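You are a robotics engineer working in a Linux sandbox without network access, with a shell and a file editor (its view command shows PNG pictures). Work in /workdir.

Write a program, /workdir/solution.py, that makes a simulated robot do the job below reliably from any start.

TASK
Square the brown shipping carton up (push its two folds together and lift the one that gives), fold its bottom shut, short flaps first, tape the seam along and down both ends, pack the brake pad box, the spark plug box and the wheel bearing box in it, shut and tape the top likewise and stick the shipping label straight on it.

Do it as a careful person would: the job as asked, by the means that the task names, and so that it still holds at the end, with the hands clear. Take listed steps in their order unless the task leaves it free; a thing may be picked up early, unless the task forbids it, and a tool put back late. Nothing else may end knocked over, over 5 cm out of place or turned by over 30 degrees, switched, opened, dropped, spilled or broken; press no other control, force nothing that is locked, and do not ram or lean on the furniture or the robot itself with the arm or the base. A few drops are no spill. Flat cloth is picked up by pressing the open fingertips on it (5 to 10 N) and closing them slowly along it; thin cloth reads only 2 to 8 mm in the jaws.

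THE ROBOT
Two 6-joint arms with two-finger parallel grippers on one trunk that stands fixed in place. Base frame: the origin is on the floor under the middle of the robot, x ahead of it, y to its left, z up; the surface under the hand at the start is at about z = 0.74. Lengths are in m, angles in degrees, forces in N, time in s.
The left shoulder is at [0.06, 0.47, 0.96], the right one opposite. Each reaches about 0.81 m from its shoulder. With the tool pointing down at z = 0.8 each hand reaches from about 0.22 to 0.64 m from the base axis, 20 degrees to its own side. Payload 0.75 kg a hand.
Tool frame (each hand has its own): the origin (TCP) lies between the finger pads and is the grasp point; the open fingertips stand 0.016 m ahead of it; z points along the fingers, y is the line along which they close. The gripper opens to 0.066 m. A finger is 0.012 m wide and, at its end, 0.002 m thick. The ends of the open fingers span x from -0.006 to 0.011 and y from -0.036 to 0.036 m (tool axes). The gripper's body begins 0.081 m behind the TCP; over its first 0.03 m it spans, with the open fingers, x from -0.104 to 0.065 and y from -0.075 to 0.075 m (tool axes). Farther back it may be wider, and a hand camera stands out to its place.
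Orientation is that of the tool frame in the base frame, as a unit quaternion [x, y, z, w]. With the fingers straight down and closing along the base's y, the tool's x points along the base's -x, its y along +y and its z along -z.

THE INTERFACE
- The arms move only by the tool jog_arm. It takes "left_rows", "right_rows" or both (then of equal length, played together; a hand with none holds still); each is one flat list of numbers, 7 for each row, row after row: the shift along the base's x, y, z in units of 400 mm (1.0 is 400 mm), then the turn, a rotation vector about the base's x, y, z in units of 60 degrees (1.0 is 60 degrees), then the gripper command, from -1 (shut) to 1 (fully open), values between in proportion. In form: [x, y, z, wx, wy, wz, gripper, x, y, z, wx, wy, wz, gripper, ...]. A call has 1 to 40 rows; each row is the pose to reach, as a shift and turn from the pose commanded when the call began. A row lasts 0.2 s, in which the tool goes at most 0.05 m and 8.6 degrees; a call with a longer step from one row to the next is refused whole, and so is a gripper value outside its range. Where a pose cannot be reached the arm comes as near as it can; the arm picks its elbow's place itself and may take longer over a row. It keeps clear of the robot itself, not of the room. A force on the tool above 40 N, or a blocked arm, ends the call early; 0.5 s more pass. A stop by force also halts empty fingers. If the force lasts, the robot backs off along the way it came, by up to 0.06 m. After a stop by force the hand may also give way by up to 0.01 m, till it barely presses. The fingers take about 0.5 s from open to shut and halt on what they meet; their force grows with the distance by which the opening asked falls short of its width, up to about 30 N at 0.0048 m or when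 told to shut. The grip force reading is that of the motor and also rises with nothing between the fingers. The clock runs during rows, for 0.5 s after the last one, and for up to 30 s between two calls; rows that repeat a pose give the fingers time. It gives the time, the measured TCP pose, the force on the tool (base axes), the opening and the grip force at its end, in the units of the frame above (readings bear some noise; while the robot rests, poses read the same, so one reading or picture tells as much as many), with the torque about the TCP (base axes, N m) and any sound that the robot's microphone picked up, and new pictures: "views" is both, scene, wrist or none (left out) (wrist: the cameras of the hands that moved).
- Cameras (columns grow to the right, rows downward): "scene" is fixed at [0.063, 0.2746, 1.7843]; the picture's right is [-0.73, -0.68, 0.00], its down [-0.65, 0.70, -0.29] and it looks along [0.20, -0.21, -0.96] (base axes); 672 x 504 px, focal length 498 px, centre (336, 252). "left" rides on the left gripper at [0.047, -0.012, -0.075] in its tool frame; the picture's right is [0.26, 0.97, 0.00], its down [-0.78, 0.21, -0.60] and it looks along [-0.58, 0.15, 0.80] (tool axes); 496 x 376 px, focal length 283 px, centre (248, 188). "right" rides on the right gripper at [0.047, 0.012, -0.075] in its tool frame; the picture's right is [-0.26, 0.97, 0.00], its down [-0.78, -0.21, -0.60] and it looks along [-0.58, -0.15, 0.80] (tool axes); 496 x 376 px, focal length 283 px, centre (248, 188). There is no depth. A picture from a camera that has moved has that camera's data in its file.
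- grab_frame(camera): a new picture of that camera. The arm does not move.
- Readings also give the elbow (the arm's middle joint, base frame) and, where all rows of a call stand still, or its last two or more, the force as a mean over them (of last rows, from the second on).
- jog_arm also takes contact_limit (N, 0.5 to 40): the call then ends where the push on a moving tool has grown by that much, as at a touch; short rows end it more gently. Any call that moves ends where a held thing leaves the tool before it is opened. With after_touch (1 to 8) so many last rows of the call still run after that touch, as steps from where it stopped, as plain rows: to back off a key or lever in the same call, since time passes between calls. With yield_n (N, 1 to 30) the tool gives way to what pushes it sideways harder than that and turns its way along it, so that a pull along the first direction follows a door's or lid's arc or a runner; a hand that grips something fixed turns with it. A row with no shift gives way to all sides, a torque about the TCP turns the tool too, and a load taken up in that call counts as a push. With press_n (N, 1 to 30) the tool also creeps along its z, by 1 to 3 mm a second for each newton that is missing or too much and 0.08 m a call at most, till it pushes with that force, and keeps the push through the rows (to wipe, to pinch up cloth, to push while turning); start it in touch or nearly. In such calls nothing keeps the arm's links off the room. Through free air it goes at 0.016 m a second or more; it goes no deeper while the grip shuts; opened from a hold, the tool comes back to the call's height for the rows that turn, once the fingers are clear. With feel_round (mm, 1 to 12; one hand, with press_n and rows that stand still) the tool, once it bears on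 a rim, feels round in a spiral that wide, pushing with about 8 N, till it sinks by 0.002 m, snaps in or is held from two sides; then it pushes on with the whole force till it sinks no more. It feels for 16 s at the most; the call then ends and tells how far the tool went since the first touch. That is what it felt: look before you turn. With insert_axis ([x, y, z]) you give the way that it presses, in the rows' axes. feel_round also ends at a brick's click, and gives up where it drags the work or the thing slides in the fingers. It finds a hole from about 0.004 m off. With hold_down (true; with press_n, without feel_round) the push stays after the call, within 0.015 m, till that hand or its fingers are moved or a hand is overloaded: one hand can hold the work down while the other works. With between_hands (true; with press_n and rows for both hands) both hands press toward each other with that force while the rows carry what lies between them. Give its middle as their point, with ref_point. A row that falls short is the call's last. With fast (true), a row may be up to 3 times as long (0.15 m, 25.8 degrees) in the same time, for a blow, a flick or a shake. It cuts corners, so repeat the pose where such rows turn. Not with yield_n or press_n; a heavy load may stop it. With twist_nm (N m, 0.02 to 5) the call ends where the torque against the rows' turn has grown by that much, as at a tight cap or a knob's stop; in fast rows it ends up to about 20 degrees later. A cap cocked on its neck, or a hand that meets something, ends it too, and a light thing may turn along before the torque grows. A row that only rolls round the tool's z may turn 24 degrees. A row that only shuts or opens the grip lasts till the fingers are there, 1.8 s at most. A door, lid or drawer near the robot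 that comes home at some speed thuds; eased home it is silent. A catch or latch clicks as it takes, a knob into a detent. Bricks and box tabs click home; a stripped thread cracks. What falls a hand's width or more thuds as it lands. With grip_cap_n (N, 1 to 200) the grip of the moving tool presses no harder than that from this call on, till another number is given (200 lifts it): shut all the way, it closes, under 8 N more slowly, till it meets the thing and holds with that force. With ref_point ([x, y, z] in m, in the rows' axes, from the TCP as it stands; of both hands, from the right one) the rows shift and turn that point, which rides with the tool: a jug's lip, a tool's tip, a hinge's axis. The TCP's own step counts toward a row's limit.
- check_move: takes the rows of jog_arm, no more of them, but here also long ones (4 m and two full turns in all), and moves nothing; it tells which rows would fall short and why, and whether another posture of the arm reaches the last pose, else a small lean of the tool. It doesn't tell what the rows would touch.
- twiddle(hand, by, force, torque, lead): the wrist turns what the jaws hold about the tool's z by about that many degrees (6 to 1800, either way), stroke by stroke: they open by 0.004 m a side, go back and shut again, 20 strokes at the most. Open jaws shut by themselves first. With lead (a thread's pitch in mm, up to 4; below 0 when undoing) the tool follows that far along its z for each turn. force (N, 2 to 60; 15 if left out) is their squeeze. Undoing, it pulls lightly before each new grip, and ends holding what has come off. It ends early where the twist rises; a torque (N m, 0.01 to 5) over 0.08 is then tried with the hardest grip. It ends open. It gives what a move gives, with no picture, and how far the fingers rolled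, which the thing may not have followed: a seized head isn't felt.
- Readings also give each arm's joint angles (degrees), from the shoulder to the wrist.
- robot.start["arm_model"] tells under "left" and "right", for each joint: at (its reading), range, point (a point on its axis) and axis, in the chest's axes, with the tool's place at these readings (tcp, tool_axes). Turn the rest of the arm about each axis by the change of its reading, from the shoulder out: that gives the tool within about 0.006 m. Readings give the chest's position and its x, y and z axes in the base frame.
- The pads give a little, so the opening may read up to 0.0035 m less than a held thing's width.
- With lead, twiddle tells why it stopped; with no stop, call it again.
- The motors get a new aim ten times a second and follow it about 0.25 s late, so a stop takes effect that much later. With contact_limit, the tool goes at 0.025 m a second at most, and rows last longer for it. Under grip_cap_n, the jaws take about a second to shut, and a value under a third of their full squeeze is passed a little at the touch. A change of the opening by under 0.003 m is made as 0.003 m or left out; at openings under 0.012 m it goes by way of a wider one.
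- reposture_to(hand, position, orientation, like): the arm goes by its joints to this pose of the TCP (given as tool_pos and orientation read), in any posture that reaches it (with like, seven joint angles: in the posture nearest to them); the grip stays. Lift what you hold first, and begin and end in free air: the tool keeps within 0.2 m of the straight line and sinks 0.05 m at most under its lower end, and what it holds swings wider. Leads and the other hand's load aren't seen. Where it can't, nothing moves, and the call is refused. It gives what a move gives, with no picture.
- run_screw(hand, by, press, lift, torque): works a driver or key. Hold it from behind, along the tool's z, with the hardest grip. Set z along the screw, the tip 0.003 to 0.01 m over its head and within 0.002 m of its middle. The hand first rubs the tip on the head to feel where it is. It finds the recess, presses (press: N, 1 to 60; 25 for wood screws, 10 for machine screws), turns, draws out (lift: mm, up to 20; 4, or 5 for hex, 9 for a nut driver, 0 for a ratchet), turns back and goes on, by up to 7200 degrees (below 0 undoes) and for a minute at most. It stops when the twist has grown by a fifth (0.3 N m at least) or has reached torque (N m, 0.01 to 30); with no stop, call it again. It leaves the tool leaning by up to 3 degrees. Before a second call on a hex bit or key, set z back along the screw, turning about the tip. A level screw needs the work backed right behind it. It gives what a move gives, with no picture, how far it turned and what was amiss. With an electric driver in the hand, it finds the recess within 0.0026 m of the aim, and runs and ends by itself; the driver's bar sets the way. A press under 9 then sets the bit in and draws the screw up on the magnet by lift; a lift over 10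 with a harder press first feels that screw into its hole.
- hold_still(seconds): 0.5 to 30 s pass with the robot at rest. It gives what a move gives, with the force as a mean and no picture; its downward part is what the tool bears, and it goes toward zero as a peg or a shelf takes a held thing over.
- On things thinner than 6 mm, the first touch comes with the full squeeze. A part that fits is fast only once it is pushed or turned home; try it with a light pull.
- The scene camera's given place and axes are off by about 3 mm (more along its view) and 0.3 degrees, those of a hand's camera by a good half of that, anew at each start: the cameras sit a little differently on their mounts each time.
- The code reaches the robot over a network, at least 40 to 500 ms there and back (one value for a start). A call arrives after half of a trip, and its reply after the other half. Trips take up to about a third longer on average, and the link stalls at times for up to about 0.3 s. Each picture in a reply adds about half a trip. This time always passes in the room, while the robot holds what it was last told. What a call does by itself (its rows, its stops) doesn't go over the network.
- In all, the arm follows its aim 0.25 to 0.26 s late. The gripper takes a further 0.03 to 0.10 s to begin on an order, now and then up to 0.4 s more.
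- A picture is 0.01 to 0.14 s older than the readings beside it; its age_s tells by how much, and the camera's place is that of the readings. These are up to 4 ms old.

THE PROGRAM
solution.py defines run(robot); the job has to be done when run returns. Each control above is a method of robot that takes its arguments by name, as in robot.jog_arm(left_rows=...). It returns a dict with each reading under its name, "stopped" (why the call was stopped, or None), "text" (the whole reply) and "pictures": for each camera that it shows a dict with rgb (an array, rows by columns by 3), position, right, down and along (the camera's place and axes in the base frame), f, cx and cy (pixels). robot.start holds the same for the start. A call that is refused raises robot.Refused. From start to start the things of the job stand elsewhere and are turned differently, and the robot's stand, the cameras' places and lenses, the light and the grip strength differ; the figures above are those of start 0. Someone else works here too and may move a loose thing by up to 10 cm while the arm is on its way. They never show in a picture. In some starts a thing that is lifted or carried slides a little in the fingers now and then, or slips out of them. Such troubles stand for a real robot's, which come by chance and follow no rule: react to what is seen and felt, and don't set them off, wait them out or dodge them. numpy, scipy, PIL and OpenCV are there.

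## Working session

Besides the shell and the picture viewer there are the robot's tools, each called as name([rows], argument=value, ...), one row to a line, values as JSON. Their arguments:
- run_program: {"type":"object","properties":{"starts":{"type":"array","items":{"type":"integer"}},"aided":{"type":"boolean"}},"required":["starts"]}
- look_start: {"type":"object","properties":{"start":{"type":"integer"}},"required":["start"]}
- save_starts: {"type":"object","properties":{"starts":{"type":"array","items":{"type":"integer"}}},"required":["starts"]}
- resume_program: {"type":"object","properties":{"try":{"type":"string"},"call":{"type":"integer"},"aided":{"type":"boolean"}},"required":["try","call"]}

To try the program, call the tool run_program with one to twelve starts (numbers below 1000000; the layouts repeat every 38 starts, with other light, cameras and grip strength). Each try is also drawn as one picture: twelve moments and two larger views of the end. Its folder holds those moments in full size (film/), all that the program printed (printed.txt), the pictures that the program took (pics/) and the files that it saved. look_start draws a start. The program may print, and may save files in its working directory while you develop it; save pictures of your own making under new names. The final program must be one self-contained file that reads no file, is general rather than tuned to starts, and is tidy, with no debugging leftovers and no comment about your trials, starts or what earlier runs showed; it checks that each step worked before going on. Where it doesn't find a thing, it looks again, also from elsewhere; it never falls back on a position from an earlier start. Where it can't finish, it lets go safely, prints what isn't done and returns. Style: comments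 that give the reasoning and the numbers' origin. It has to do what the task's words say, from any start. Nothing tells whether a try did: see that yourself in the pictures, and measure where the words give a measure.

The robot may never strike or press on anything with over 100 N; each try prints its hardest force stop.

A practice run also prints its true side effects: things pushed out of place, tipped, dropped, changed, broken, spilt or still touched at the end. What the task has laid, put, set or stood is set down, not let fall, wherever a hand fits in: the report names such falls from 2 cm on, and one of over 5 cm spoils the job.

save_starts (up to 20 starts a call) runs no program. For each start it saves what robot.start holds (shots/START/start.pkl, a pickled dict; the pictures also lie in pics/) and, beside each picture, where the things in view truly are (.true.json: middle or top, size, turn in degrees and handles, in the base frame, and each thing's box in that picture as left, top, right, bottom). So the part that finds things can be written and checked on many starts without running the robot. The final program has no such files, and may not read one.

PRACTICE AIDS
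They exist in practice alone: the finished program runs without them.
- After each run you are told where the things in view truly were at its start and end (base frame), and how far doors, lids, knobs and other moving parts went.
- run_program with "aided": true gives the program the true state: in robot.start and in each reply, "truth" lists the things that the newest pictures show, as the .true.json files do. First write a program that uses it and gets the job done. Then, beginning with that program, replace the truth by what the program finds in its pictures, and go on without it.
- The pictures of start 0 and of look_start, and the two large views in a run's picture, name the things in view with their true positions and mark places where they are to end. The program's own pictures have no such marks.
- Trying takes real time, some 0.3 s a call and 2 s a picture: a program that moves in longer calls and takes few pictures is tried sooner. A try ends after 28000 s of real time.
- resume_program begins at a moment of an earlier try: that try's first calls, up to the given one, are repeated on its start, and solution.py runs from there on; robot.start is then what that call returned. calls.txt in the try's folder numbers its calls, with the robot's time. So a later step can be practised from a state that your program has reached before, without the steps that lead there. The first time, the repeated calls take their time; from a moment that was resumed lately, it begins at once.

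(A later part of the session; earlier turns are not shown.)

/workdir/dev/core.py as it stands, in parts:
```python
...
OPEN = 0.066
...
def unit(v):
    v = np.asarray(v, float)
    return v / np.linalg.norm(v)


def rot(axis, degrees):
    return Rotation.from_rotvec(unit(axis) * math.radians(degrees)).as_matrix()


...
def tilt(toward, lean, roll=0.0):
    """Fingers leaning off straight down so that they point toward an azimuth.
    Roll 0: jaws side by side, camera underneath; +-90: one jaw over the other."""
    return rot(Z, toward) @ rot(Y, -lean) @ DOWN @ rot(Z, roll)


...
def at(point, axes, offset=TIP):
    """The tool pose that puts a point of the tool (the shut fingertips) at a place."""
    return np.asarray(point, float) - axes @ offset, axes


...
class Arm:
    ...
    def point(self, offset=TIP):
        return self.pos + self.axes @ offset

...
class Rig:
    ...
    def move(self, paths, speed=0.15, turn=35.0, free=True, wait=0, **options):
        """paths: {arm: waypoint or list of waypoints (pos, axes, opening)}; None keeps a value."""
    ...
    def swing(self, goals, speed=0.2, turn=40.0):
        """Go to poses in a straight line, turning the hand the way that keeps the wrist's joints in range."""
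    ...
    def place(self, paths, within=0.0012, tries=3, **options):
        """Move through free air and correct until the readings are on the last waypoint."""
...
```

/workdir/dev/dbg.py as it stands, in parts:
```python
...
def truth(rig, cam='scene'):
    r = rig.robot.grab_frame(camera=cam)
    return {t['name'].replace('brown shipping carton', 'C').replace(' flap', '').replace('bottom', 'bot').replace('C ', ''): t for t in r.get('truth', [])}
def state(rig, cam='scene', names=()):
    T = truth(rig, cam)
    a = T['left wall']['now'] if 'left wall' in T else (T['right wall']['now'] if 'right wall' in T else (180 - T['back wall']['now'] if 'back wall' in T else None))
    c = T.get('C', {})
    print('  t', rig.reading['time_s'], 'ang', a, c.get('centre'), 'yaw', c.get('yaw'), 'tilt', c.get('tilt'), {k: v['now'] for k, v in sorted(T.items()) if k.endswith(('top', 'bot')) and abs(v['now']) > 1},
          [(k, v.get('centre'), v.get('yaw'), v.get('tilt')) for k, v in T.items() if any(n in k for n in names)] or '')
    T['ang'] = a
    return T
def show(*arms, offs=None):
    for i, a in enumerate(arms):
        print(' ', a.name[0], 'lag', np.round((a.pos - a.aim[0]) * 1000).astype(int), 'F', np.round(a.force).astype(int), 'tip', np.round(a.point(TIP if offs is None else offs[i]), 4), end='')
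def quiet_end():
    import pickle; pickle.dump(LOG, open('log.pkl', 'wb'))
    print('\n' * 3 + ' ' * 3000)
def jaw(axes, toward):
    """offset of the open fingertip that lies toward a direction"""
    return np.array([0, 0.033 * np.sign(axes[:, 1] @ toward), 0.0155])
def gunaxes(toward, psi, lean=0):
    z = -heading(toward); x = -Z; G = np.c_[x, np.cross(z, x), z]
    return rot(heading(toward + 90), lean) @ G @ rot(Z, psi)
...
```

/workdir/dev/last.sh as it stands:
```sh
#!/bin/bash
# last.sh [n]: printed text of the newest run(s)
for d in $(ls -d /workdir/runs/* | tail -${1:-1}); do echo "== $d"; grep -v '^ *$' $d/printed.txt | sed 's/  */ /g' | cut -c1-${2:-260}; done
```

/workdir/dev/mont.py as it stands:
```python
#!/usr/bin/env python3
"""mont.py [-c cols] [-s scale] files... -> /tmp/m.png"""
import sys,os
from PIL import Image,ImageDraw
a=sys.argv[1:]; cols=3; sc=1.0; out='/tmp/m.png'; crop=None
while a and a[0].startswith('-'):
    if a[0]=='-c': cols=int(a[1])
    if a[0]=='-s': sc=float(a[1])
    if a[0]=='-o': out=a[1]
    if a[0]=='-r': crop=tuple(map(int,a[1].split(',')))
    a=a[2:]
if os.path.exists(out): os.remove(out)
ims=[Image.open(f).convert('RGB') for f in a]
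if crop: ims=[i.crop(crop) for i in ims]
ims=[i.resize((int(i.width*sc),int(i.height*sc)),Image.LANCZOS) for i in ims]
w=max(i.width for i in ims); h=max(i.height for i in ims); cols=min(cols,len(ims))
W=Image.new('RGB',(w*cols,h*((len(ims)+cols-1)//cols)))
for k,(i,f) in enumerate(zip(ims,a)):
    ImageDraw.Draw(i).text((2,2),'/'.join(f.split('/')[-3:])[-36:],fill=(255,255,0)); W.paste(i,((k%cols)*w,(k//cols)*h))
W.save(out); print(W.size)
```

```bash
cd /workdir; dev/last.sh; d=$(ls -d runs/* | tail -1); python dev/mont.py -c 4 -s 1.3 -r 220,20,520,300 $(ls $d/pics/*scene.png | tail -8)
```

```text
== /workdir/runs/027_start14
 r lag [ -3 -7 -11] F [ 0 -1 3] tip [ 0.4189 -0.221 0.8797][ 0.61 -0.05 0.04] [0.411, -0.214, 0.855] 90 ['red tape gun'] [0.408, 0.14, 0.754]
 r lag [ -1 -6 -11] F [-3 -4 4] tip [ 0.4211 -0.1406 0.8806] r lag [0 0 0] F [ 1 1 -8] tip [ 0.4223 -0.1342 0.9397][-0.05 0. -0.08] [0.415, -0.132, 0.915] 91 ['red tape gun'] [0.408, 0.14, 0.749]
 r lag [ 1 -3 -6] F [ 1 1 11] tip [ 0.4233 -0.0544 0.9249][ 0.22 0.06 -0.09] [0.414, -0.068, 0.906] 90 ['red tape gun'] [0.408, 0.14, 0.749]
 r lag [-2 -2 -8] F [2 5 4] tip [ 0.4199 -0.1333 0.922 ] r lag [0 0 0] F [ 1 1 -8] tip [ 0.4237 -0.1323 0.9793][ 0.14 -0.04 0.02] [0.416, -0.147, 0.96] 90 ['red tape gun'] [0.408, 0.14, 0.749]
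CLIP 1 ('right', array([ 71., 68., 24., -67., 103., -144.]))
CLIP 1 ('right', array([ 71., 70., 26., -66., 102., -141.]))
CLIP 2 ('right', array([ 71., 70., 26., -66., 102., -141.]))
CLIP 1 ('right', array([ 71., 70., 26., -66., 102., -141.]))
CLIP 2 ('right', array([ 71., 70., 26., -66., 102., -141.]))
CLIP 12 ('right', array([ 71., 71., 26., -66., 101., -139.]))
 r lag [-2 3 23] F [ 0 -5 -4] tip [ 0.4202 -0.0131 0.9049][ 0.21 -0.13 -0.07] [0.406, -0.041, 0.909] 91 ['red tape gun'] [0.408, 0.14, 0.749]
CLIP 10 ('right', array([ 72., 78., 12., -68., 105., -146.]))
 r lag [-17 -45 93] F [ 1 1 -6] tip [0.4048 0. 0.9746]CLIP 4 ('right', array([ 73., 78., 12., -67., 106., -145.]))
CLIP 6 ('right', array([ 73., 75., 12., -68., 107., -148.]))
 r lag [0 0 0] F [ 2 5 -6] tip [ 0.4042 -0.0082 1.0084][0.31 0.06 0.04] [0.39, -0.04, 1.008] 93 ['red tape gun'] [0.408, 0.14, 0.749]
 r lag [-3 -2 -7] F [0 0 8] tip [ 0.4185 -0.2721 0.9138][-0.02 0.08 -0.05] [0.412, -0.292, 0.902] 90 ['red tape gun'] [0.408, 0.14, 0.749]
 r lag [-1 -5 -8] F [-2 -6 4] tip [ 0.421 -0.2053 0.9124] r lag [0 0 0] F [ 1 1 -9] tip [ 0.4209 -0.1981 0.9806][ 0.22 -0.04 0.08] [0.413, -0.221, 0.97] 90 ['red tape gun'] [0.408, 0.14, 0.749]
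(1560, 728)
```

View /tmp/m.png

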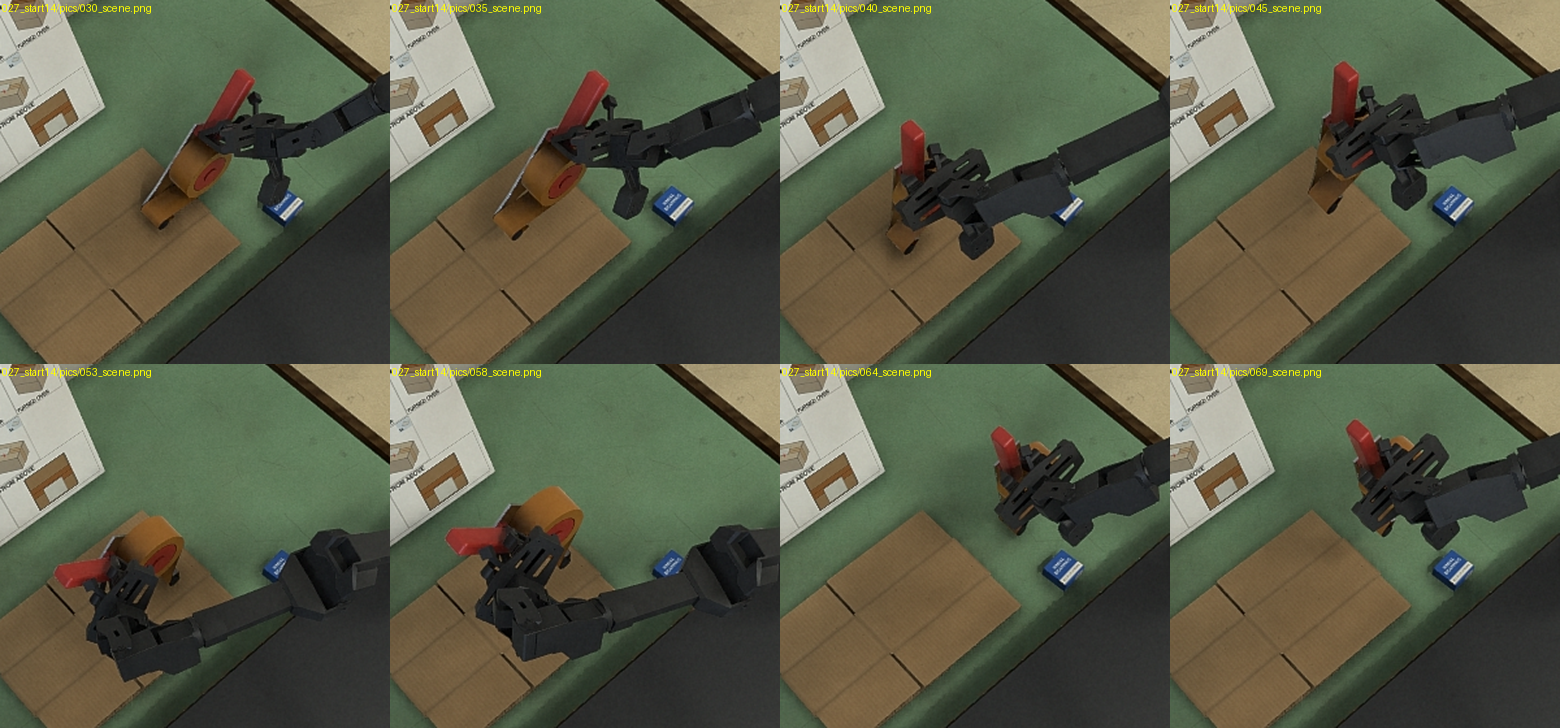

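```bash
cd /workdir; cat > dev/e10.py <<'E'
def run(robot):
    rig=Rig(robot); L,R=rig.arms
    ROLLER=np.array([0.1415,-0.0485,0]); GRIP=np.array([-0.042,-0.017,-0.002])
    def pose(P,psi,to):
        G=gunaxes(to,psi); return np.array(P)+G@(GRIP-ROLLER),G@tilt(0,40)
    def rep(): 
        show(R); T=truth(rig); print(np.round(rig.reading['right_moment'],2), T['red tape gun']['centre'],T['red tape gun']['tilt'], sorted(k for k in T if 'tape' in k), T.get('left wall',{}).get('centre'))
    rig.move({L:([0.40,0.45,1.0],tilt(-90,0,0),OPEN)})
    for a,b,psi,z,to in (((0.278,-0.15),(0.278,-0.08),10,0.757,0),((0.405,0.14),(0.365,0.14),15,0.757,90),((0.455,0.14),(0.41,0.14),25,0.757,90)):
        rig.swing({R:pose([*a,0.82],psi,to)})
        rig.place({R:pose([*a,z+0.018],psi,to)})
        rig.move({R:pose([*a,z],psi,to)+(None,-12*Z)},speed=0.03,free=False,wait=5); rep()
        rig.move({R:pose([*b,z],psi,to)},speed=0.03,free=False); show(R)
        rig.move({R:pose([*b,z],psi,to)+(None,0*Z)},speed=0.03,free=False)
        rig.move({R:pose([*b,0.81],psi,to)},speed=0.05); rep()
    rig.move({R:pose([0.35,-0.1,0.85],psi,to)},speed=0.1); rep()
    quiet_end()
E
cat dev/core.py dev/dbg.py dev/e10.py > solution.py
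```

```text
(no output)
```

resume_program(try="025_start14", call=17, aided=true)

```text
start 14: the program ran to its end; ended at 82 s after 35 calls; force stops 0; side effects: sp gun is still touched; picture: runs/028_start14/film.png
truly, at the start (base frame, m): brown shipping carton middle [0.408, 0.105, 0.742], turned -90.0 degrees; brake pad box middle [0.298, 0.289, 0.755], turned -132.0 degrees; brown shipping carton inside top [0.363, 0.105, 0.828], turned -90.0 degrees; spark plug box middle [0.37, 0.435, 0.752], turned 118.0 degrees; wheel bearing box middle [0.273, -0.29, 0.752], turned -84.0 degrees; shipping label middle [0.493, 0.355, 0.815], turned -90.0 degrees; brown shipping carton back bottom flap middle [0.314, -0.065, 0.752], turned to 0.0 degrees (shut 90.0, open 0.0); label feeder middle [0.519, 0.355, 0.777], turned -90.0 degrees; brown shipping carton back wall middle [0.408, -0.065, 0.752], turned to 178.0 degrees (shut 90.0, open 0.0); brown shipping carton front bottom flap middle [0.314, 0.105, 0.742], turned to 0.0 degrees (shut 90.0, open 0.0); brown shipping carton left bottom flap middle [0.318, 0.14, 0.749], turned to 0.0 degrees (shut 90.0, open 0.0); brown shipping carton left wall middle [0.408, 0.14, 0.749], turned to 2.0 degrees (shut 90.0, open 0.0); brown shipping carton back top flap middle [0.502, -0.065, 0.752], turned to 0.0 degrees (shut 90.0, open 0.0); brown shipping carton front top flap middle [0.502, 0.105, 0.742], turned to 0.0 degrees (shut 90.0, open 0.0); brown shipping carton left top flap middle [0.498, 0.14, 0.749], turned to 0.0 degrees (shut 90.0, open 0.0); red tape gun middle [0.432, -0.331, 0.769], turned 10.0 degrees
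truly, at the end (base frame, m): brake pad box middle [0.298, 0.289, 0.755], turned -132.0 degrees; brown shipping carton inside top [0.363, 0.105, 0.828], turned -90.0 degrees; spark plug box middle [0.37, 0.435, 0.752], turned 118.0 degrees; wheel bearing box middle [0.273, -0.29, 0.752], turned -84.0 degrees; shipping label middle [0.493, 0.355, 0.815], turned -90.0 degrees; red tape gun middle [0.333, -0.097, 1.01], turned -2.0 degrees; label feeder middle [0.519, 0.355, 0.777], turned -90.0 degrees; brown shipping carton back bottom flap middle [0.314, -0.065, 0.751], turned to 0.4 degrees (shut 90.0, open 0.0); brown shipping carton back wall middle [0.408, -0.065, 0.752], turned to 178.0 degrees (shut 90.0, open 0.0); brown shipping carton back top flap middle [0.502, -0.065, 0.752], turned to 0.0 degrees (shut 90.0, open 0.0); brown shipping carton front bottom flap middle [0.314, 0.105, 0.742], turned to 0.2 degrees (shut 90.0, open 0.0); brown shipping carton left bottom flap middle [0.318, 0.14, 0.749], turned to -0.0 degrees (shut 90.0, open 0.0); brown shipping carton left wall middle [0.408, 0.14, 0.749], turned to 2.0 degrees (shut 90.0, open 0.0); brown shipping carton left top flap middle [0.498, 0.14, 0.749], turned to -0.0 degrees (shut 90.0, open 0.0); brown shipping carton front top flap middle [0.502, 0.105, 0.742], turned to 0.2 degrees (shut 90.0, open 0.0)
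truly, parts that move: brown shipping carton back bottom flap turns from 90 (shut) to 0 (open) degrees: 0 at the start, 0 to 0.4 on the way, 0.4 at the end; brown shipping carton back wall turns from 90 (shut) to 0 (open) degrees: 178 at the start, 178 to 178 on the way, 178 at the end; brown shipping carton front bottom flap turns from 90 (shut) to 0 (open) degrees: 0 at the start, 0 to 0.2 on the way, 0.2 at the end; brown shipping carton left bottom flap turns from 90 (shut) to 0 (open) degrees: 0 at the start, 0 to 0 on the way, -0 at the end; brown shipping carton left wall turns from 90 (shut) to 0 (open) degrees: 2 at the start, 2 to 2 on the way, 2 at the end; brown shipping carton back top flap turns from 90 (shut) to 0 (open) degrees: 0 at the start, 0 to 0 on the way, 0 at the end; brown shipping carton front top flap turns from 90 (shut) to 0 (open) degrees: 0 at the start, 0 to 0.2 on the way, 0.2 at the end; brown shipping carton left top flap turns from 90 (shut) to 0 (open) degrees: 0 at the start, 0 to 0 on the way, -0 at the end
```

```bash
cd /workdir; dev/last.sh; d=$(ls -d runs/* | tail -1); python dev/mont.py -c 4 -s 1.2 -r 170,80,490,380 $(ls $d/pics/*scene.png | tail -7)
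```

```text
== /workdir/runs/028_start14
 r lag [ 2 -4 -5] F [0 1 9] tip [ 0.2937 -0.1551 0.9285][-0.08 0.08 -0.03] [0.286, -0.174, 0.908] 90 ['red tape gun'] [0.408, 0.14, 0.754]
 r lag [ 4 -4 -3] F [-1 -6 9] tip [ 0.2956 -0.0848 0.9302] r lag [0 0 0] F [ 1 1 -7] tip [ 0.292 -0.08 0.9819][ 0.24 -0.02 0.03] [0.284, -0.101, 0.962] 90 ['red tape gun'] [0.408, 0.14, 0.749]
 r lag [-3 4 4] F [-1 -2 15] tip [0.3877 0.1579 0.9373][ 0.3 -0.14 0.07] [0.409, 0.147, 0.912] 88 ['red tape gun'] [0.408, 0.14, 0.748]
 r lag [ 6 -1 4] F [ 6 5 11] tip [0.3568 0.1526 0.9369] r lag [0 0 0] F [ 0 2 -8] tip [0.3483 0.156 0.9738][ 0.12 0.12 -0.02] [0.371, 0.143, 0.948] 86 ['red tape gun'] [0.408, 0.14, 0.749]
 r lag [-1 2 5] F [-1 2 13] tip [0.4094 0.1562 0.9326][ 0.14 -0.49 -0.06] [0.435, 0.146, 0.911] 88 ['red tape gun'] [0.408, 0.14, 0.749]
 r lag [ 7 -3 -2] F [5 4 8] tip [0.3724 0.1505 0.9259] r lag [0 0 0] F [ 1 1 -8] tip [0.3651 0.1545 0.9699][ 0.09 0.13 -0.01] [0.392, 0.143, 0.948] 87 ['red tape gun'] [0.408, 0.14, 0.749]
 r lag [0 0 0] F [ 3 6 -4] tip [ 0.3075 -0.0867 1.0329][ 0.02 0.12 -0.08] [0.333, -0.097, 1.01] 89 ['red tape gun'] [0.408, 0.14, 0.749]
(1536, 720)
```

View /tmp/m.png

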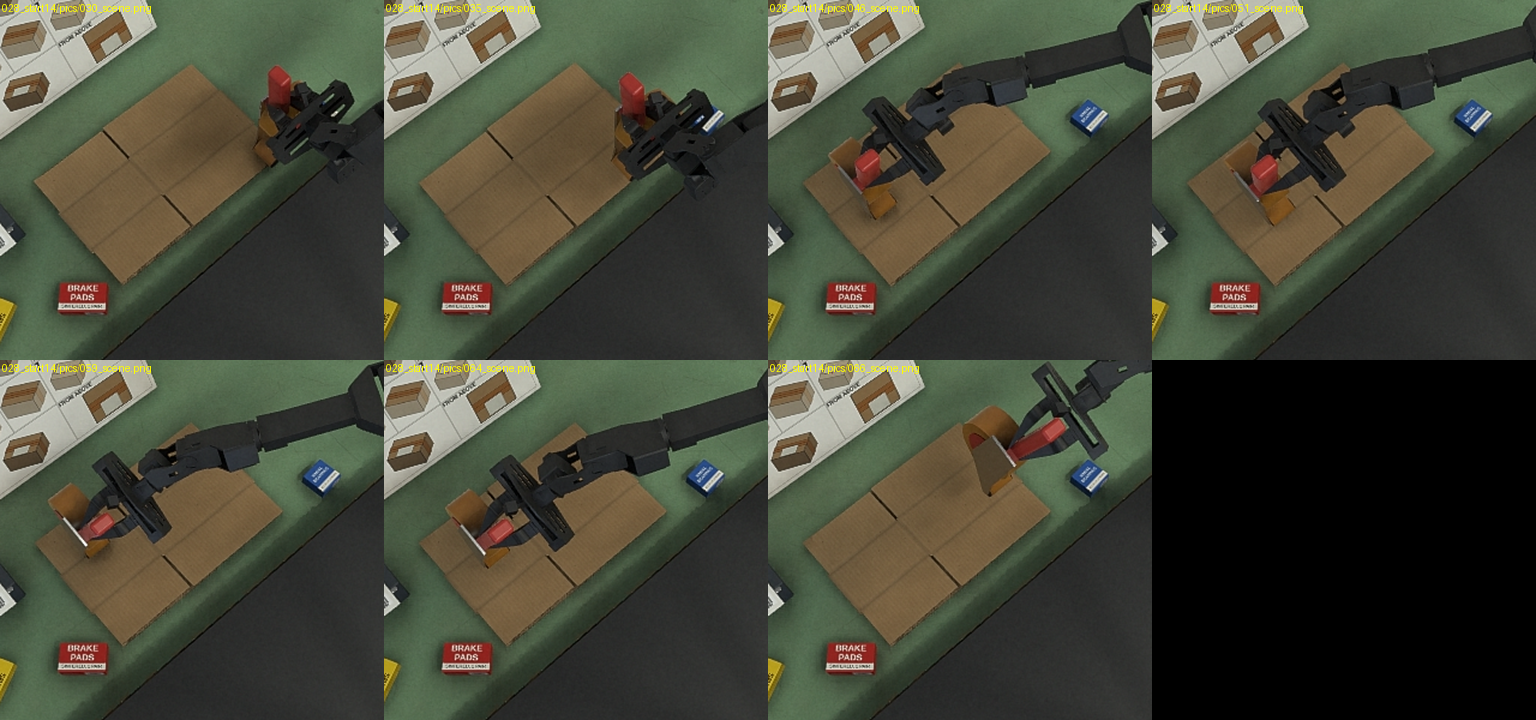

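```bash
cd /workdir
cat > dev/e11.py <<'E'
def run(robot):
    rig=Rig(robot); L,R=rig.arms
    cx,cy=0.408-0.02,0.105
    RL=tilt(-90,25,-90); RR=tilt(90,22,90)
    oL=jaw(RL,Y); oR=jaw(RR,-Y); yl=cy+0.12; yr=cy-0.29
    rig.move({L:at([cx,yl+0.02,0.88],RL,oL)+(OPEN,),R:at([cx,yr-0.02,0.86],RR,oR)+(OPEN,)})
    rig.move({L:at([cx,yl+0.014,0.755],RL,oL),R:at([cx,yr-0.018,0.755],RR,oR)},speed=0.1)
    rig.move({L:at([cx,yl+0.014,0.736],RL,oL),R:at([cx,yr-0.018,0.733],RR,oR)},speed=0.02,free=False)
    zl=L.point(oL)[2]; zr=R.point(oR)[2]; hl,hr=0.0025,0.009; print(zl,zr)
    for d in (0.012,0.009,0.006,0.003):
        rig.move({L:at([cx,yl+d,zl+hl],RL,oL),R:at([cx,yr-d,zr+hr],RR,oR)},speed=0.02)
    def both(a,F,shift=0,w=OPEN,lean=25):
        t=math.radians(a); A=np.array([cx,yl-shift,zl+hl]); C=np.array([cx,yl-shift-0.24-0.17*math.cos(t),zr+0.003+0.17*math.sin(t)])
        f=F*unit(A-C); RR=tilt(90,max(22,a-70),90)
        return at(A,tilt(-90,lean,-90),oL*[1,w/OPEN,1])+(w,-Y*abs(f[1])),at(C,RR,oR)+(None,f)
    def go(seq,fn,speed=0.04,**kw):
        w=[fn(*s) for s in seq]; rig.move({L:[x[0] for x in w],R:[x[1] for x in w]},speed=speed,free=False,turn=20,**kw); show(L,R,offs=(oL,oR)); return state(rig)
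    go([(2,0),(2,14),(8,14)],both)
    go([(18,12,0.02,OPEN,30),(30,10,0.04,OPEN,40),(40,7,0.05,OPEN,48),(50,4,0.06,OPEN,56)],both)
    def air(M,a,alpha,phi,lamL,lamR,pitch,F=3,yaw=0):
        Fr=rot(Z,yaw)@rot(Y,phi)@rot(X,-alpha); d=Fr@Y; h=math.sqrt(0.24**2+0.17**2+2*0.24*0.17*math.cos(math.radians(a)))/2
        M=np.array(M)
        return at(M+h*d,Fr@tilt(-90,lamL,-90)@rot(Y,-pitch),oL)+(None,-F*d),at(M-h*d,Fr@tilt(90,lamR,90)@rot(Y,-pitch),oR)+(None,F*d)
    ym=yl-0.06-0.175
    go([((cx,ym,0.85),55,20,0,48,50,0)],air)
    go([((cx,ym,0.90),60,10,0,62,62,0)],air)
    go([((cx,ym,0.94),65,0,10,78,78,0)],air)
    go([((cx,ym,0.95),70,0,30,85,80,5),((cx,ym,0.95),72,0,50,88,80,10)],air)
    go([((cx,ym,0.95),75,0,70,88,80,20),((cx,ym,0.93),78,0,90,88,80,28)],air)
    go([((cx,ym,0.90),80,0,90,88,80,28)],air)
    for a in (90,105,120):
        go([((cx,ym,0.90),a,0,90,90,80,28)],air)
    for a in (100,80,60,40):
        go([((cx,ym,0.90),a,0,90,90,80,28,0)],air)
    robot.hold_still(seconds=5); state(rig)
    quiet_end()
E
cat dev/core.py dev/dbg.py dev/e11.py > solution.py
```

```text
(no output)
```

run_program(starts=[14], aided=true)

```text
start 14: the program ran to its end; ended at 51 s after 39 calls; force stops 0; side effects: sp carton left bottom is still touched; sp carton front bottom is still touched; picture: runs/029_start14/film.png
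truly, at the start (base frame, m): brown shipping carton middle [0.408, 0.105, 0.742], turned -90.0 degrees; brake pad box middle [0.298, 0.289, 0.755], turned -132.0 degrees; brown shipping carton inside top [0.363, 0.105, 0.828], turned -90.0 degrees; spark plug box middle [0.37, 0.435, 0.752], turned 118.0 degrees; wheel bearing box middle [0.273, -0.29, 0.752], turned -84.0 degrees; shipping label middle [0.493, 0.355, 0.815], turned -90.0 degrees; brown shipping carton back bottom flap middle [0.314, -0.065, 0.752], turned to 0.0 degrees (shut 90.0, open 0.0); label feeder middle [0.519, 0.355, 0.777], turned -90.0 degrees; brown shipping carton back wall middle [0.408, -0.065, 0.752], turned to 178.0 degrees (shut 90.0, open 0.0); brown shipping carton front bottom flap middle [0.314, 0.105, 0.742], turned to 0.0 degrees (shut 90.0, open 0.0); brown shipping carton left bottom flap middle [0.318, 0.14, 0.749], turned to 0.0 degrees (shut 90.0, open 0.0); brown shipping carton left wall middle [0.408, 0.14, 0.749], turned to 2.0 degrees (shut 90.0, open 0.0); brown shipping carton back top flap middle [0.502, -0.065, 0.752], turned to 0.0 degrees (shut 90.0, open 0.0); brown shipping carton front top flap middle [0.502, 0.105, 0.742], turned to 0.0 degrees (shut 90.0, open 0.0); brown shipping carton left top flap middle [0.498, 0.14, 0.749], turned to 0.0 degrees (shut 90.0, open 0.0); red tape gun middle [0.432, -0.331, 0.769], turned 10.0 degrees
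truly, at the end (base frame, m): brown shipping carton middle [0.454, 0.093, 0.824], turned -99.0 degrees; brake pad box middle [0.298, 0.289, 0.755], turned -132.0 degrees; brown shipping carton inside top [0.408, 0.042, 0.894], turned -99.0 degrees; spark plug box middle [0.37, 0.435, 0.752], turned 118.0 degrees; wheel bearing box middle [0.273, -0.29, 0.752], turned -84.0 degrees; shipping label middle [0.493, 0.355, 0.815], turned -90.0 degrees; brown shipping carton left wall middle [0.459, 0.098, 0.904], turned to 39.7 degrees (shut 90.0, open 0.0); brown shipping carton left bottom flap middle [0.371, 0.108, 0.917], turned to -9.1 degrees (shut 90.0, open 0.0); brown shipping carton front bottom flap middle [0.362, 0.109, 0.822], turned to -14.7 degrees (shut 90.0, open 0.0); brown shipping carton back wall middle [0.436, -0.079, 0.828], turned to 140.3 degrees (shut 90.0, open 0.0); brown shipping carton left top flap middle [0.549, 0.089, 0.899], turned to -0.2 degrees (shut 90.0, open 0.0); brown shipping carton back bottom flap middle [0.343, -0.069, 0.833], turned to -0.4 degrees (shut 90.0, open 0.0); red tape gun middle [0.432, -0.331, 0.769], turned 10.0 degrees; brown shipping carton back top flap middle [0.529, -0.088, 0.822], turned to 0.0 degrees (shut 90.0, open 0.0); brown shipping carton front top flap middle [0.547, 0.082, 0.82], turned to 1.3 degrees (shut 90.0, open 0.0); brown shipping carton right wall middle [0.431, -0.084, 0.748], turned to 39.7 degrees (shut 90.0, open 0.0)
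truly, parts that move: brown shipping carton back bottom flap turns from 90 (shut) to 0 (open) degrees: 0 at the start, -5.3 to 0 on the way, -0.4 at the end; brown shipping carton back wall turns from 90 (shut) to 0 (open) degrees: 178 at the start, 64.7 to 178 on the way, 140.3 at the end; brown shipping carton front bottom flap turns from 90 (shut) to 0 (open) degrees: 0 at the start, -27 to 0 on the way, -14.7 at the end; brown shipping carton left bottom flap turns from 90 (shut) to 0 (open) degrees: 0 at the start, -9.7 to 0 on the way, -9.1 at the end; brown shipping carton left wall turns from 90 (shut) to 0 (open) degrees: 2 at the start, 2 to 115.2 on the way, 39.7 at the end; brown shipping carton back top flap turns from 90 (shut) to 0 (open) degrees: 0 at the start, 0 to 0 on the way, 0 at the end; brown shipping carton front top flap turns from 90 (shut) to 0 (open) degrees: 0 at the start, 0 to 3.1 on the way, 1.3 at the end; brown shipping carton left top flap turns from 90 (shut) to 0 (open) degrees: 0 at the start, -0.2 to 0 on the way, -0.2 at the end
```

```bash
cd /workdir; dev/last.sh; d=$(ls -d runs/* | tail -1); python dev/mont.py -c 4 -s 0.9 -r 100,40,540,400 $(ls $d/pics/*scene.png | sed -n '3,13p;17p')
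```

```text
== /workdir/runs/029_start14
0.7400319349426359 0.7419061777876444
 l lag [0 0 0] F [-2 17 1] tip [0.3885 0.2251 0.7428] r lag [-3 1 -5] F [ 0 -14 -4] tip [ 0.385 -0.1828 0.7635] t 13.5 ang 6.0 [0.407, 0.107, 0.742] yaw -91.0 tilt 0 {} 
 l lag [-1 0 0] F [2 3 2] tip [0.3871 0.1651 0.7423] r lag [-3 1 -4] F [ 1 -3 -4] tip [ 0.3852 -0.1839 0.8718] t 17.6 ang 47.8 [0.41, 0.049, 0.742] yaw -91.0 tilt 0 {} 
 l lag [-3 0 -3] F [ 4 0 -7] tip [0.3853 0.1618 0.7843] r lag [-1 -1 -4] F [ 5 1 -1] tip [ 0.3863 -0.1823 0.9088] t 19.8 ang 52.3 [0.409, 0.046, 0.779] yaw -91.0 tilt 3 {} 
 l lag [-3 -1 -3] F [ 5 0 -5] tip [0.3851 0.165 0.8663] r lag [-1 0 -4] F [6 1 0] tip [ 0.3869 -0.1861 0.9275] t 22.9 ang 60.4 [0.407, 0.047, 0.82] yaw -107.0 tilt 28 {'front top': 1.2} 
 l lag [-3 -2 -2] F [ 0 0 -4] tip [0.3851 0.1622 0.9377] r lag [-2 1 -3] F [ 0 -1 2] tip [ 0.3856 -0.183 0.9374] t 25.7 ang 65.1 [0.409, 0.06, 0.86] yaw -109.0 tilt 43 {} 
 l lag [-2 0 -1] F [ 6 3 -3] tip [0.3864 0.1571 0.9485] r lag [-2 2 0] F [-4 -4 1] tip [ 0.386 -0.1753 0.9499] t 29.0 ang 67.5 [0.404, 0.061, 0.866] yaw -112.0 tilt 46 {'left bot': -1.1} 
 l lag [12 11 17] F [-7 19 15] tip [0.4003 0.1606 0.9468] r lag [ 4 -4 17] F [ -9 -15 16] tip [ 0.3921 -0.1744 0.9473] t 32.4 ang 68.6 [0.41, 0.061, 0.867] yaw -114.0 tilt 49 {'front bot': -13.3, 'left bot': -8.1, 'right bot': -2.6, 'right top': 3.4} 
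 l lag [3 6 5] F [-2 13 8] tip [0.3913 0.1547 0.9045] r lag [ 4 -4 9] F [ -2 -12 11] tip [ 0.3917 -0.173 0.9078] t 34.2 ang 73.7 [0.439, 0.053, 0.834] yaw -105.0 tilt 34 {'back bot': -1.5, 'front bot': -19.0, 'left bot': -9.6, 'right top': 2.9} 
 l lag [11 16 5] F [ 2 15 4] tip [0.3997 0.1526 0.9044] r lag [ 11 -11 12] F [ -7 -15 11] tip [ 0.3997 -0.1673 0.9103] t 35.7 ang 77.6 [0.448, 0.052, 0.834] yaw -105.0 tilt 35 {'back bot': -2.3, 'front bot': -19.7, 'left bot': -9.0, 'right top': 2.7} 
 l lag [17 24 5] F [-9 23 10] tip [0.4055 0.1402 0.9048] r lag [ 22 -13 24] F [ -4 -15 16] tip [ 0.4105 -0.15 0.9215] t 37.2 ang 91.1 [0.456, 0.042, 0.833] yaw -104.0 tilt 36 {'back bot': -5.3, 'front bot': -22.1, 'left bot': -7.9, 'right bot': 3.8, 'right top
 l lag [ 8 11 6] F [-7 17 9] tip [0.396 0.1071 0.9053] r lag [25 -9 30] F [ -1 -11 19] tip [ 0.4135 -0.1239 0.9286] t 38.8 ang 115.2 [0.461, 0.018, 0.831] yaw -99.0 tilt 41 {'front bot': -27.0, 'front top': 3.1, 'left bot': -6.9} 
 l lag [ 2 3 -2] F [ 5 -1 -2] tip [0.3897 0.1277 0.8985] r lag [ 12 -10 11] F [ 3 -3 4] tip [ 0.4008 -0.1529 0.9105] t 40.5 ang 96.6 [0.457, 0.037, 0.826] yaw -99.0 tilt 39 {'front bot': -22.3, 'front top': 2.7, 'left bot': -6.8} 
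 l lag [-1 0 -3] F [ 5 -3 -3] tip [0.3865 0.1488 0.8973] r lag [ 1 -1 1] F [ 2 1 -1] tip [ 0.3894 -0.1694 0.9013] t 42.2 ang 40.0 [0.454, 0.058, 0.824] yaw -99.0 tilt 40 {'front bot': -14.6, 'front top': 1.3, 'left bot': -9.4} 
 l lag [-1 0 -3] F [ 6 -2 -4] tip [0.3869 0.1682 0.8972] r lag [ 0 -1 -3] F [ 5 3 -3] tip [ 0.3884 -0.1892 0.8973] t 43.8 ang 39.6 [0.454, 0.077, 0.824] yaw -99.0 tilt 40 {'front bot': -14.6, 'front top': 1.3, 'left bot': -9.3} 
 l lag [-1 0 -3] F [ 5 -2 -4] tip [0.3868 0.1829 0.8975] r lag [ 0 0 -3] F [ 6 3 -3] tip [ 0.3884 -0.2032 0.8972] t 45.1 ang 39.6 [0.454, 0.092, 0.824] yaw -99.0 tilt 40 {'front bot': -14.7, 'front top': 1.3, 'left bot': -9.1} 
 t 45.1 ang 39.7 [0.454, 0.093, 0.824] yaw -99.0 tilt 40 {'front bot': -14.7, 'front top': 1.3, 'left bot': -9.1} 
(1584, 972)
```

View /tmp/m.png

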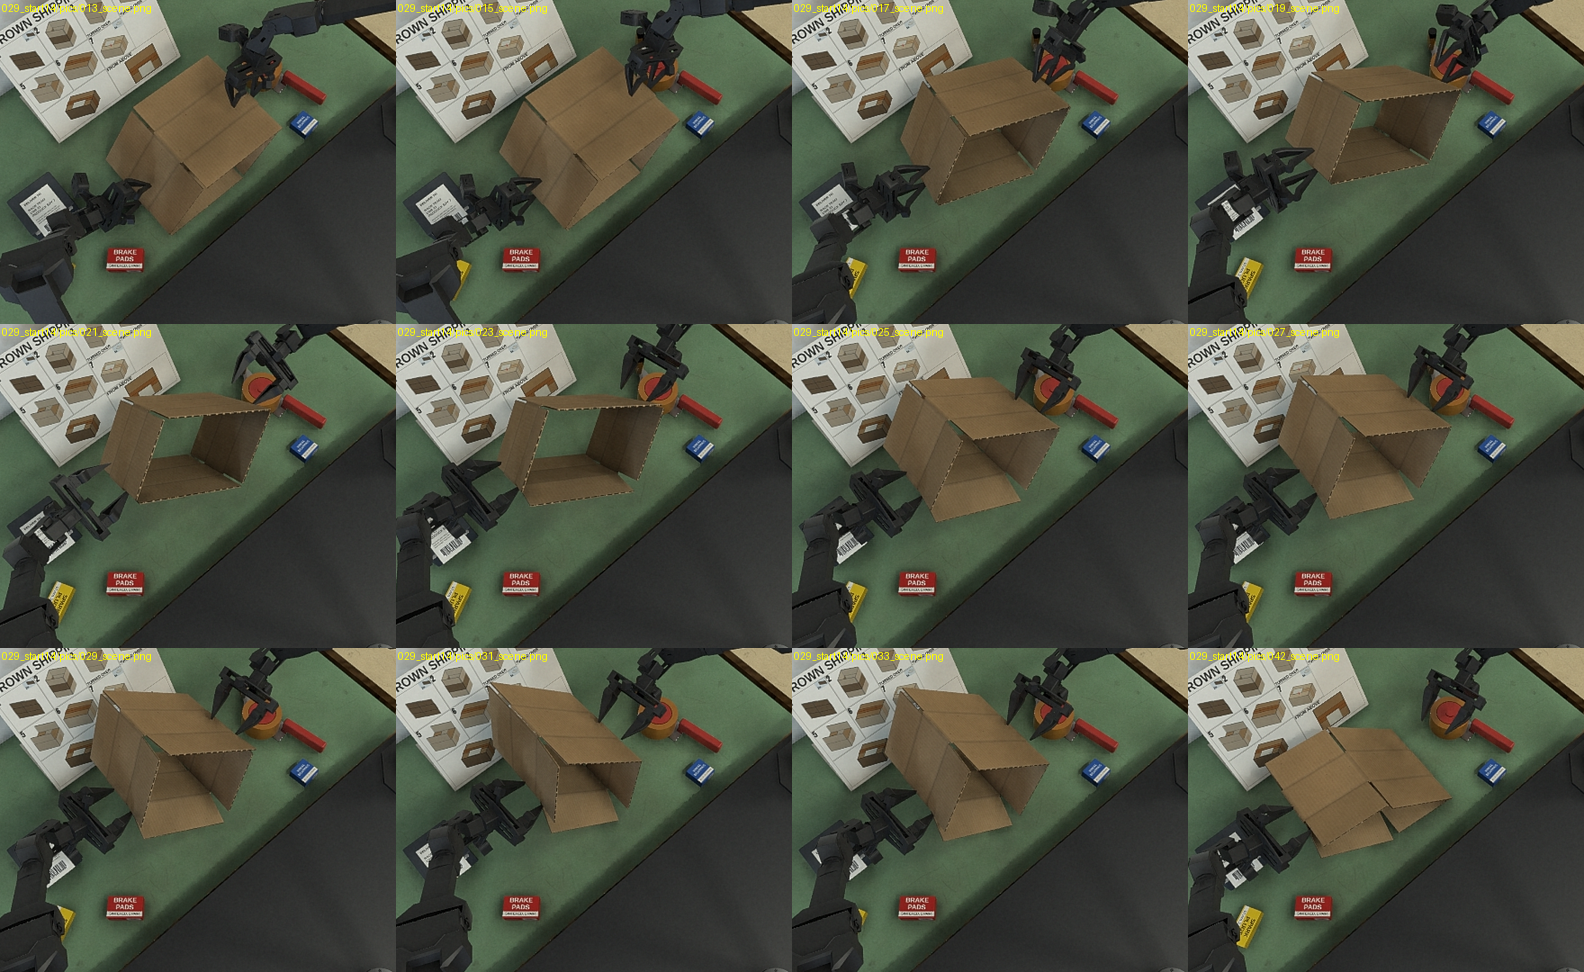

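```bash
cd /workdir; cat runs/029_start14/calls.txt | sed -n 8,14p; cat > dev/e12.py <<'E'
def run(robot):
    rig=Rig(robot); L,R=rig.arms
    cx,cy=0.408-0.01,0.105
    RL=tilt(-90,25,-90); RR=tilt(90,22,90)
    oL=jaw(RL,Y); oR=jaw(RR,-Y); yl=cy+0.12; yr=cy-0.29
    rig.move({L:at([cx,yl+0.02,0.88],RL,oL)+(OPEN,),R:at([cx,yr-0.02,0.86],RR,oR)+(OPEN,)})
    rig.move({L:at([cx,yl+0.014,0.755],RL,oL),R:at([cx,yr-0.018,0.755],RR,oR)},speed=0.1)
    rig.move({L:at([cx,yl+0.014,0.736],RL,oL),R:at([cx,yr-0.018,0.733],RR,oR)},speed=0.02,free=False)
    zl=L.point(oL)[2]; zr=R.point(oR)[2]; hl,hr=0.0025,0.009; print(zl,zr)
    for d in (0.012,0.009,0.006,0.003):
        rig.move({L:at([cx,yl+d,zl+hl],RL,oL),R:at([cx,yr-d,zr+hr],RR,oR)},speed=0.02)
    def both(a,F,shift=0,w=OPEN,lean=25):
        t=math.radians(a); A=np.array([cx,yl-shift,zl+hl]); C=np.array([cx,yl-shift-0.24-0.17*math.cos(t),zr+0.003+0.17*math.sin(t)])
        f=F*unit(A-C); RR=tilt(90,max(22,a-10),90)
        return at(A,tilt(-90,lean,-90),oL*[1,w/OPEN,1])+(w,-Y*abs(f[1])),at(C,RR,oR)+(None,f)
    def go(seq,fn,speed=0.05,**kw):
        w=[fn(*s) for s in seq]; rig.move({L:[x[0] for x in w],R:[x[1] for x in w]},speed=speed,free=False,turn=20,**kw); show(L,R,offs=(oL,oR)); T=state(rig)
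    go([(2,0),(2,14),(8,14)],both)
    go([(18,12,0.02,OPEN,30),(30,10,0.04,OPEN,40),(40,7,0.05,OPEN,48),(50,4,0.06,OPEN,56)],both)
    ell=0.147
    def tip(xe,yA,phi,a,leanL,leanR,pitch,yaw=0,F=3):
        Fr=rot(Z,yaw)@rot(Y,phi); t=math.radians(a)
        A=np.array([xe,yA,0.74])+Fr@[-ell,0,0.003]; C=A+Fr@[0,-0.24-0.17*math.cos(t),0.17*math.sin(t)]; d=unit(A-C)
        return at(A,Fr@tilt(-90,leanL,-90)@rot(Y,-pitch),oL)+(None,-F*d),at(C,Fr@tilt(90,leanR,90)@rot(Y,-pitch),oR)+(None,F*d)
    y=yl-0.06
    go([(0.545,y,8,52,60,45,0),(0.46,y,10,54,64,50,0)],tip)
    go([(0.46,y,20,55,70,55,5),(0.46,y,30,56,76,60,10)],tip)
    go([(0.46,y,40,57,82,65,15),(0.46,y,50,58,88,70,20)],tip)
    go([(0.46,y,60,59,92,72,25),(0.455,y,70,60,96,74,30)],tip)
    go([(0.445,y,80,61,100,75,35),(0.43,y,90,62,100,75,40)],tip)
    go([(0.40,y,90,70,105,65,40,-15)],tip)
    go([(0.38,0.14,90,90,115,50,40,-25)],tip)
    go([(0.38,0.12,90,105,122,42,40,-30)],tip)
    go([(0.38,0.10,90,120,130,35,40,-35)],tip)
    for a,y in ((105,0.12),(90,0.14),(75,0.15),(55,0.17),(30,0.19)):
        go([(0.38,y,90,a,130,35,40,-35+(120-a)/3,0)],tip)
    robot.hold_still(seconds=10); state(rig)
    quiet_end()
E
cat dev/core.py dev/dbg.py dev/e12.py > solution.py
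```

```text
8 13.5 s jog_arm
9 13.7 s grab_frame
10 17.6 s jog_arm
11 17.8 s grab_frame
12 19.8 s jog_arm
13 19.9 s grab_frame
14 22.9 s jog_arm
```

run_program(starts=[14], aided=true)

```text
start 14: the program ran to its end; ended at 61 s after 41 calls; force stops 0; side effects: none; picture: runs/030_start14/film.png
truly, at the start (base frame, m): brown shipping carton middle [0.408, 0.105, 0.742], turned -90.0 degrees; brake pad box middle [0.298, 0.289, 0.755], turned -132.0 degrees; brown shipping carton inside top [0.363, 0.105, 0.828], turned -90.0 degrees; spark plug box middle [0.37, 0.435, 0.752], turned 118.0 degrees; wheel bearing box middle [0.273, -0.29, 0.752], turned -84.0 degrees; shipping label middle [0.493, 0.355, 0.815], turned -90.0 degrees; brown shipping carton back bottom flap middle [0.314, -0.065, 0.752], turned to 0.0 degrees (shut 90.0, open 0.0); label feeder middle [0.519, 0.355, 0.777], turned -90.0 degrees; brown shipping carton back wall middle [0.408, -0.065, 0.752], turned to 178.0 degrees (shut 90.0, open 0.0); brown shipping carton front bottom flap middle [0.314, 0.105, 0.742], turned to 0.0 degrees (shut 90.0, open 0.0); brown shipping carton left bottom flap middle [0.318, 0.14, 0.749], turned to 0.0 degrees (shut 90.0, open 0.0); brown shipping carton left wall middle [0.408, 0.14, 0.749], turned to 2.0 degrees (shut 90.0, open 0.0); brown shipping carton back top flap middle [0.502, -0.065, 0.752], turned to 0.0 degrees (shut 90.0, open 0.0); brown shipping carton front top flap middle [0.502, 0.105, 0.742], turned to 0.0 degrees (shut 90.0, open 0.0); brown shipping carton left top flap middle [0.498, 0.14, 0.749], turned to 0.0 degrees (shut 90.0, open 0.0); red tape gun middle [0.432, -0.331, 0.769], turned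 10.0 degrees
truly, at the end (base frame, m): brown shipping carton middle [0.335, 0.035, 0.876], turned -116.0 degrees; brake pad box middle [0.298, 0.289, 0.755], turned -132.0 degrees; brown shipping carton inside top [0.413, -0.003, 0.921], turned -116.0 degrees; spark plug box middle [0.37, 0.435, 0.752], turned 118.0 degrees; wheel bearing box middle [0.273, -0.29, 0.752], turned -84.0 degrees; shipping label middle [0.493, 0.355, 0.815], turned -90.0 degrees; brown shipping carton right wall middle [0.357, -0.12, 0.876], turned to 84.2 degrees (shut 90.0, open 0.0); brown shipping carton back wall middle [0.484, -0.055, 0.876], turned to 95.8 degrees (shut 90.0, open 0.0); brown shipping carton left wall middle [0.462, 0.1, 0.876], turned to 84.2 degrees (shut 90.0, open 0.0); brown shipping carton right bottom flap middle [0.357, -0.12, 0.966], turned to -0.0 degrees (shut 90.0, open 0.0); brown shipping carton left bottom flap middle [0.462, 0.1, 0.966], turned to 0.0 degrees (shut 90.0, open 0.0); brown shipping carton back bottom flap middle [0.484, -0.055, 0.97], turned to -0.2 degrees (shut 90.0, open 0.0); brown shipping carton right top flap middle [0.357, -0.12, 0.787], turned to -0.0 degrees (shut 90.0, open 0.0); brown shipping carton back top flap middle [0.484, -0.055, 0.783], turned to -0.1 degrees (shut 90.0, open 0.0); brown shipping carton left top flap middle [0.462, 0.1, 0.787], turned to -0.0 degrees (shut 90.0, open 0.0); red tape gun middle [0.432, -0.331, 0.769], turned 10.0 degrees
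truly, parts that move: brown shipping carton back bottom flap turns from 90 (shut) to 0 (open) degrees: 0 at the start, -0.2 to 0 on the way, -0.2 at the end; brown shipping carton back wall turns from 90 (shut) to 0 (open) degrees: 178 at the start, 53 to 178 on the way, 95.8 at the end; brown shipping carton front bottom flap turns from 90 (shut) to 0 (open) degrees: 0 at the start, 0 to 0 on the way, 0 at the end; brown shipping carton left bottom flap turns from 90 (shut) to 0 (open) degrees: 0 at the start, 0 to 0 on the way, 0 at the end; brown shipping carton left wall turns from 90 (shut) to 0 (open) degrees: 2 at the start, 2 to 127 on the way, 84.2 at the end; brown shipping carton back top flap turns from 90 (shut) to 0 (open) degrees: 0 at the start, -0.1 to 0 on the way, -0.1 at the end; brown shipping carton front top flap turns from 90 (shut) to 0 (open) degrees: 0 at the start, 0 to 1.2 on the way, 1.2 at the end; brown shipping carton left top flap turns from 90 (shut) to 0 (open) degrees: 0 at the start, 0 to 0 on the way, -0 at the end
```

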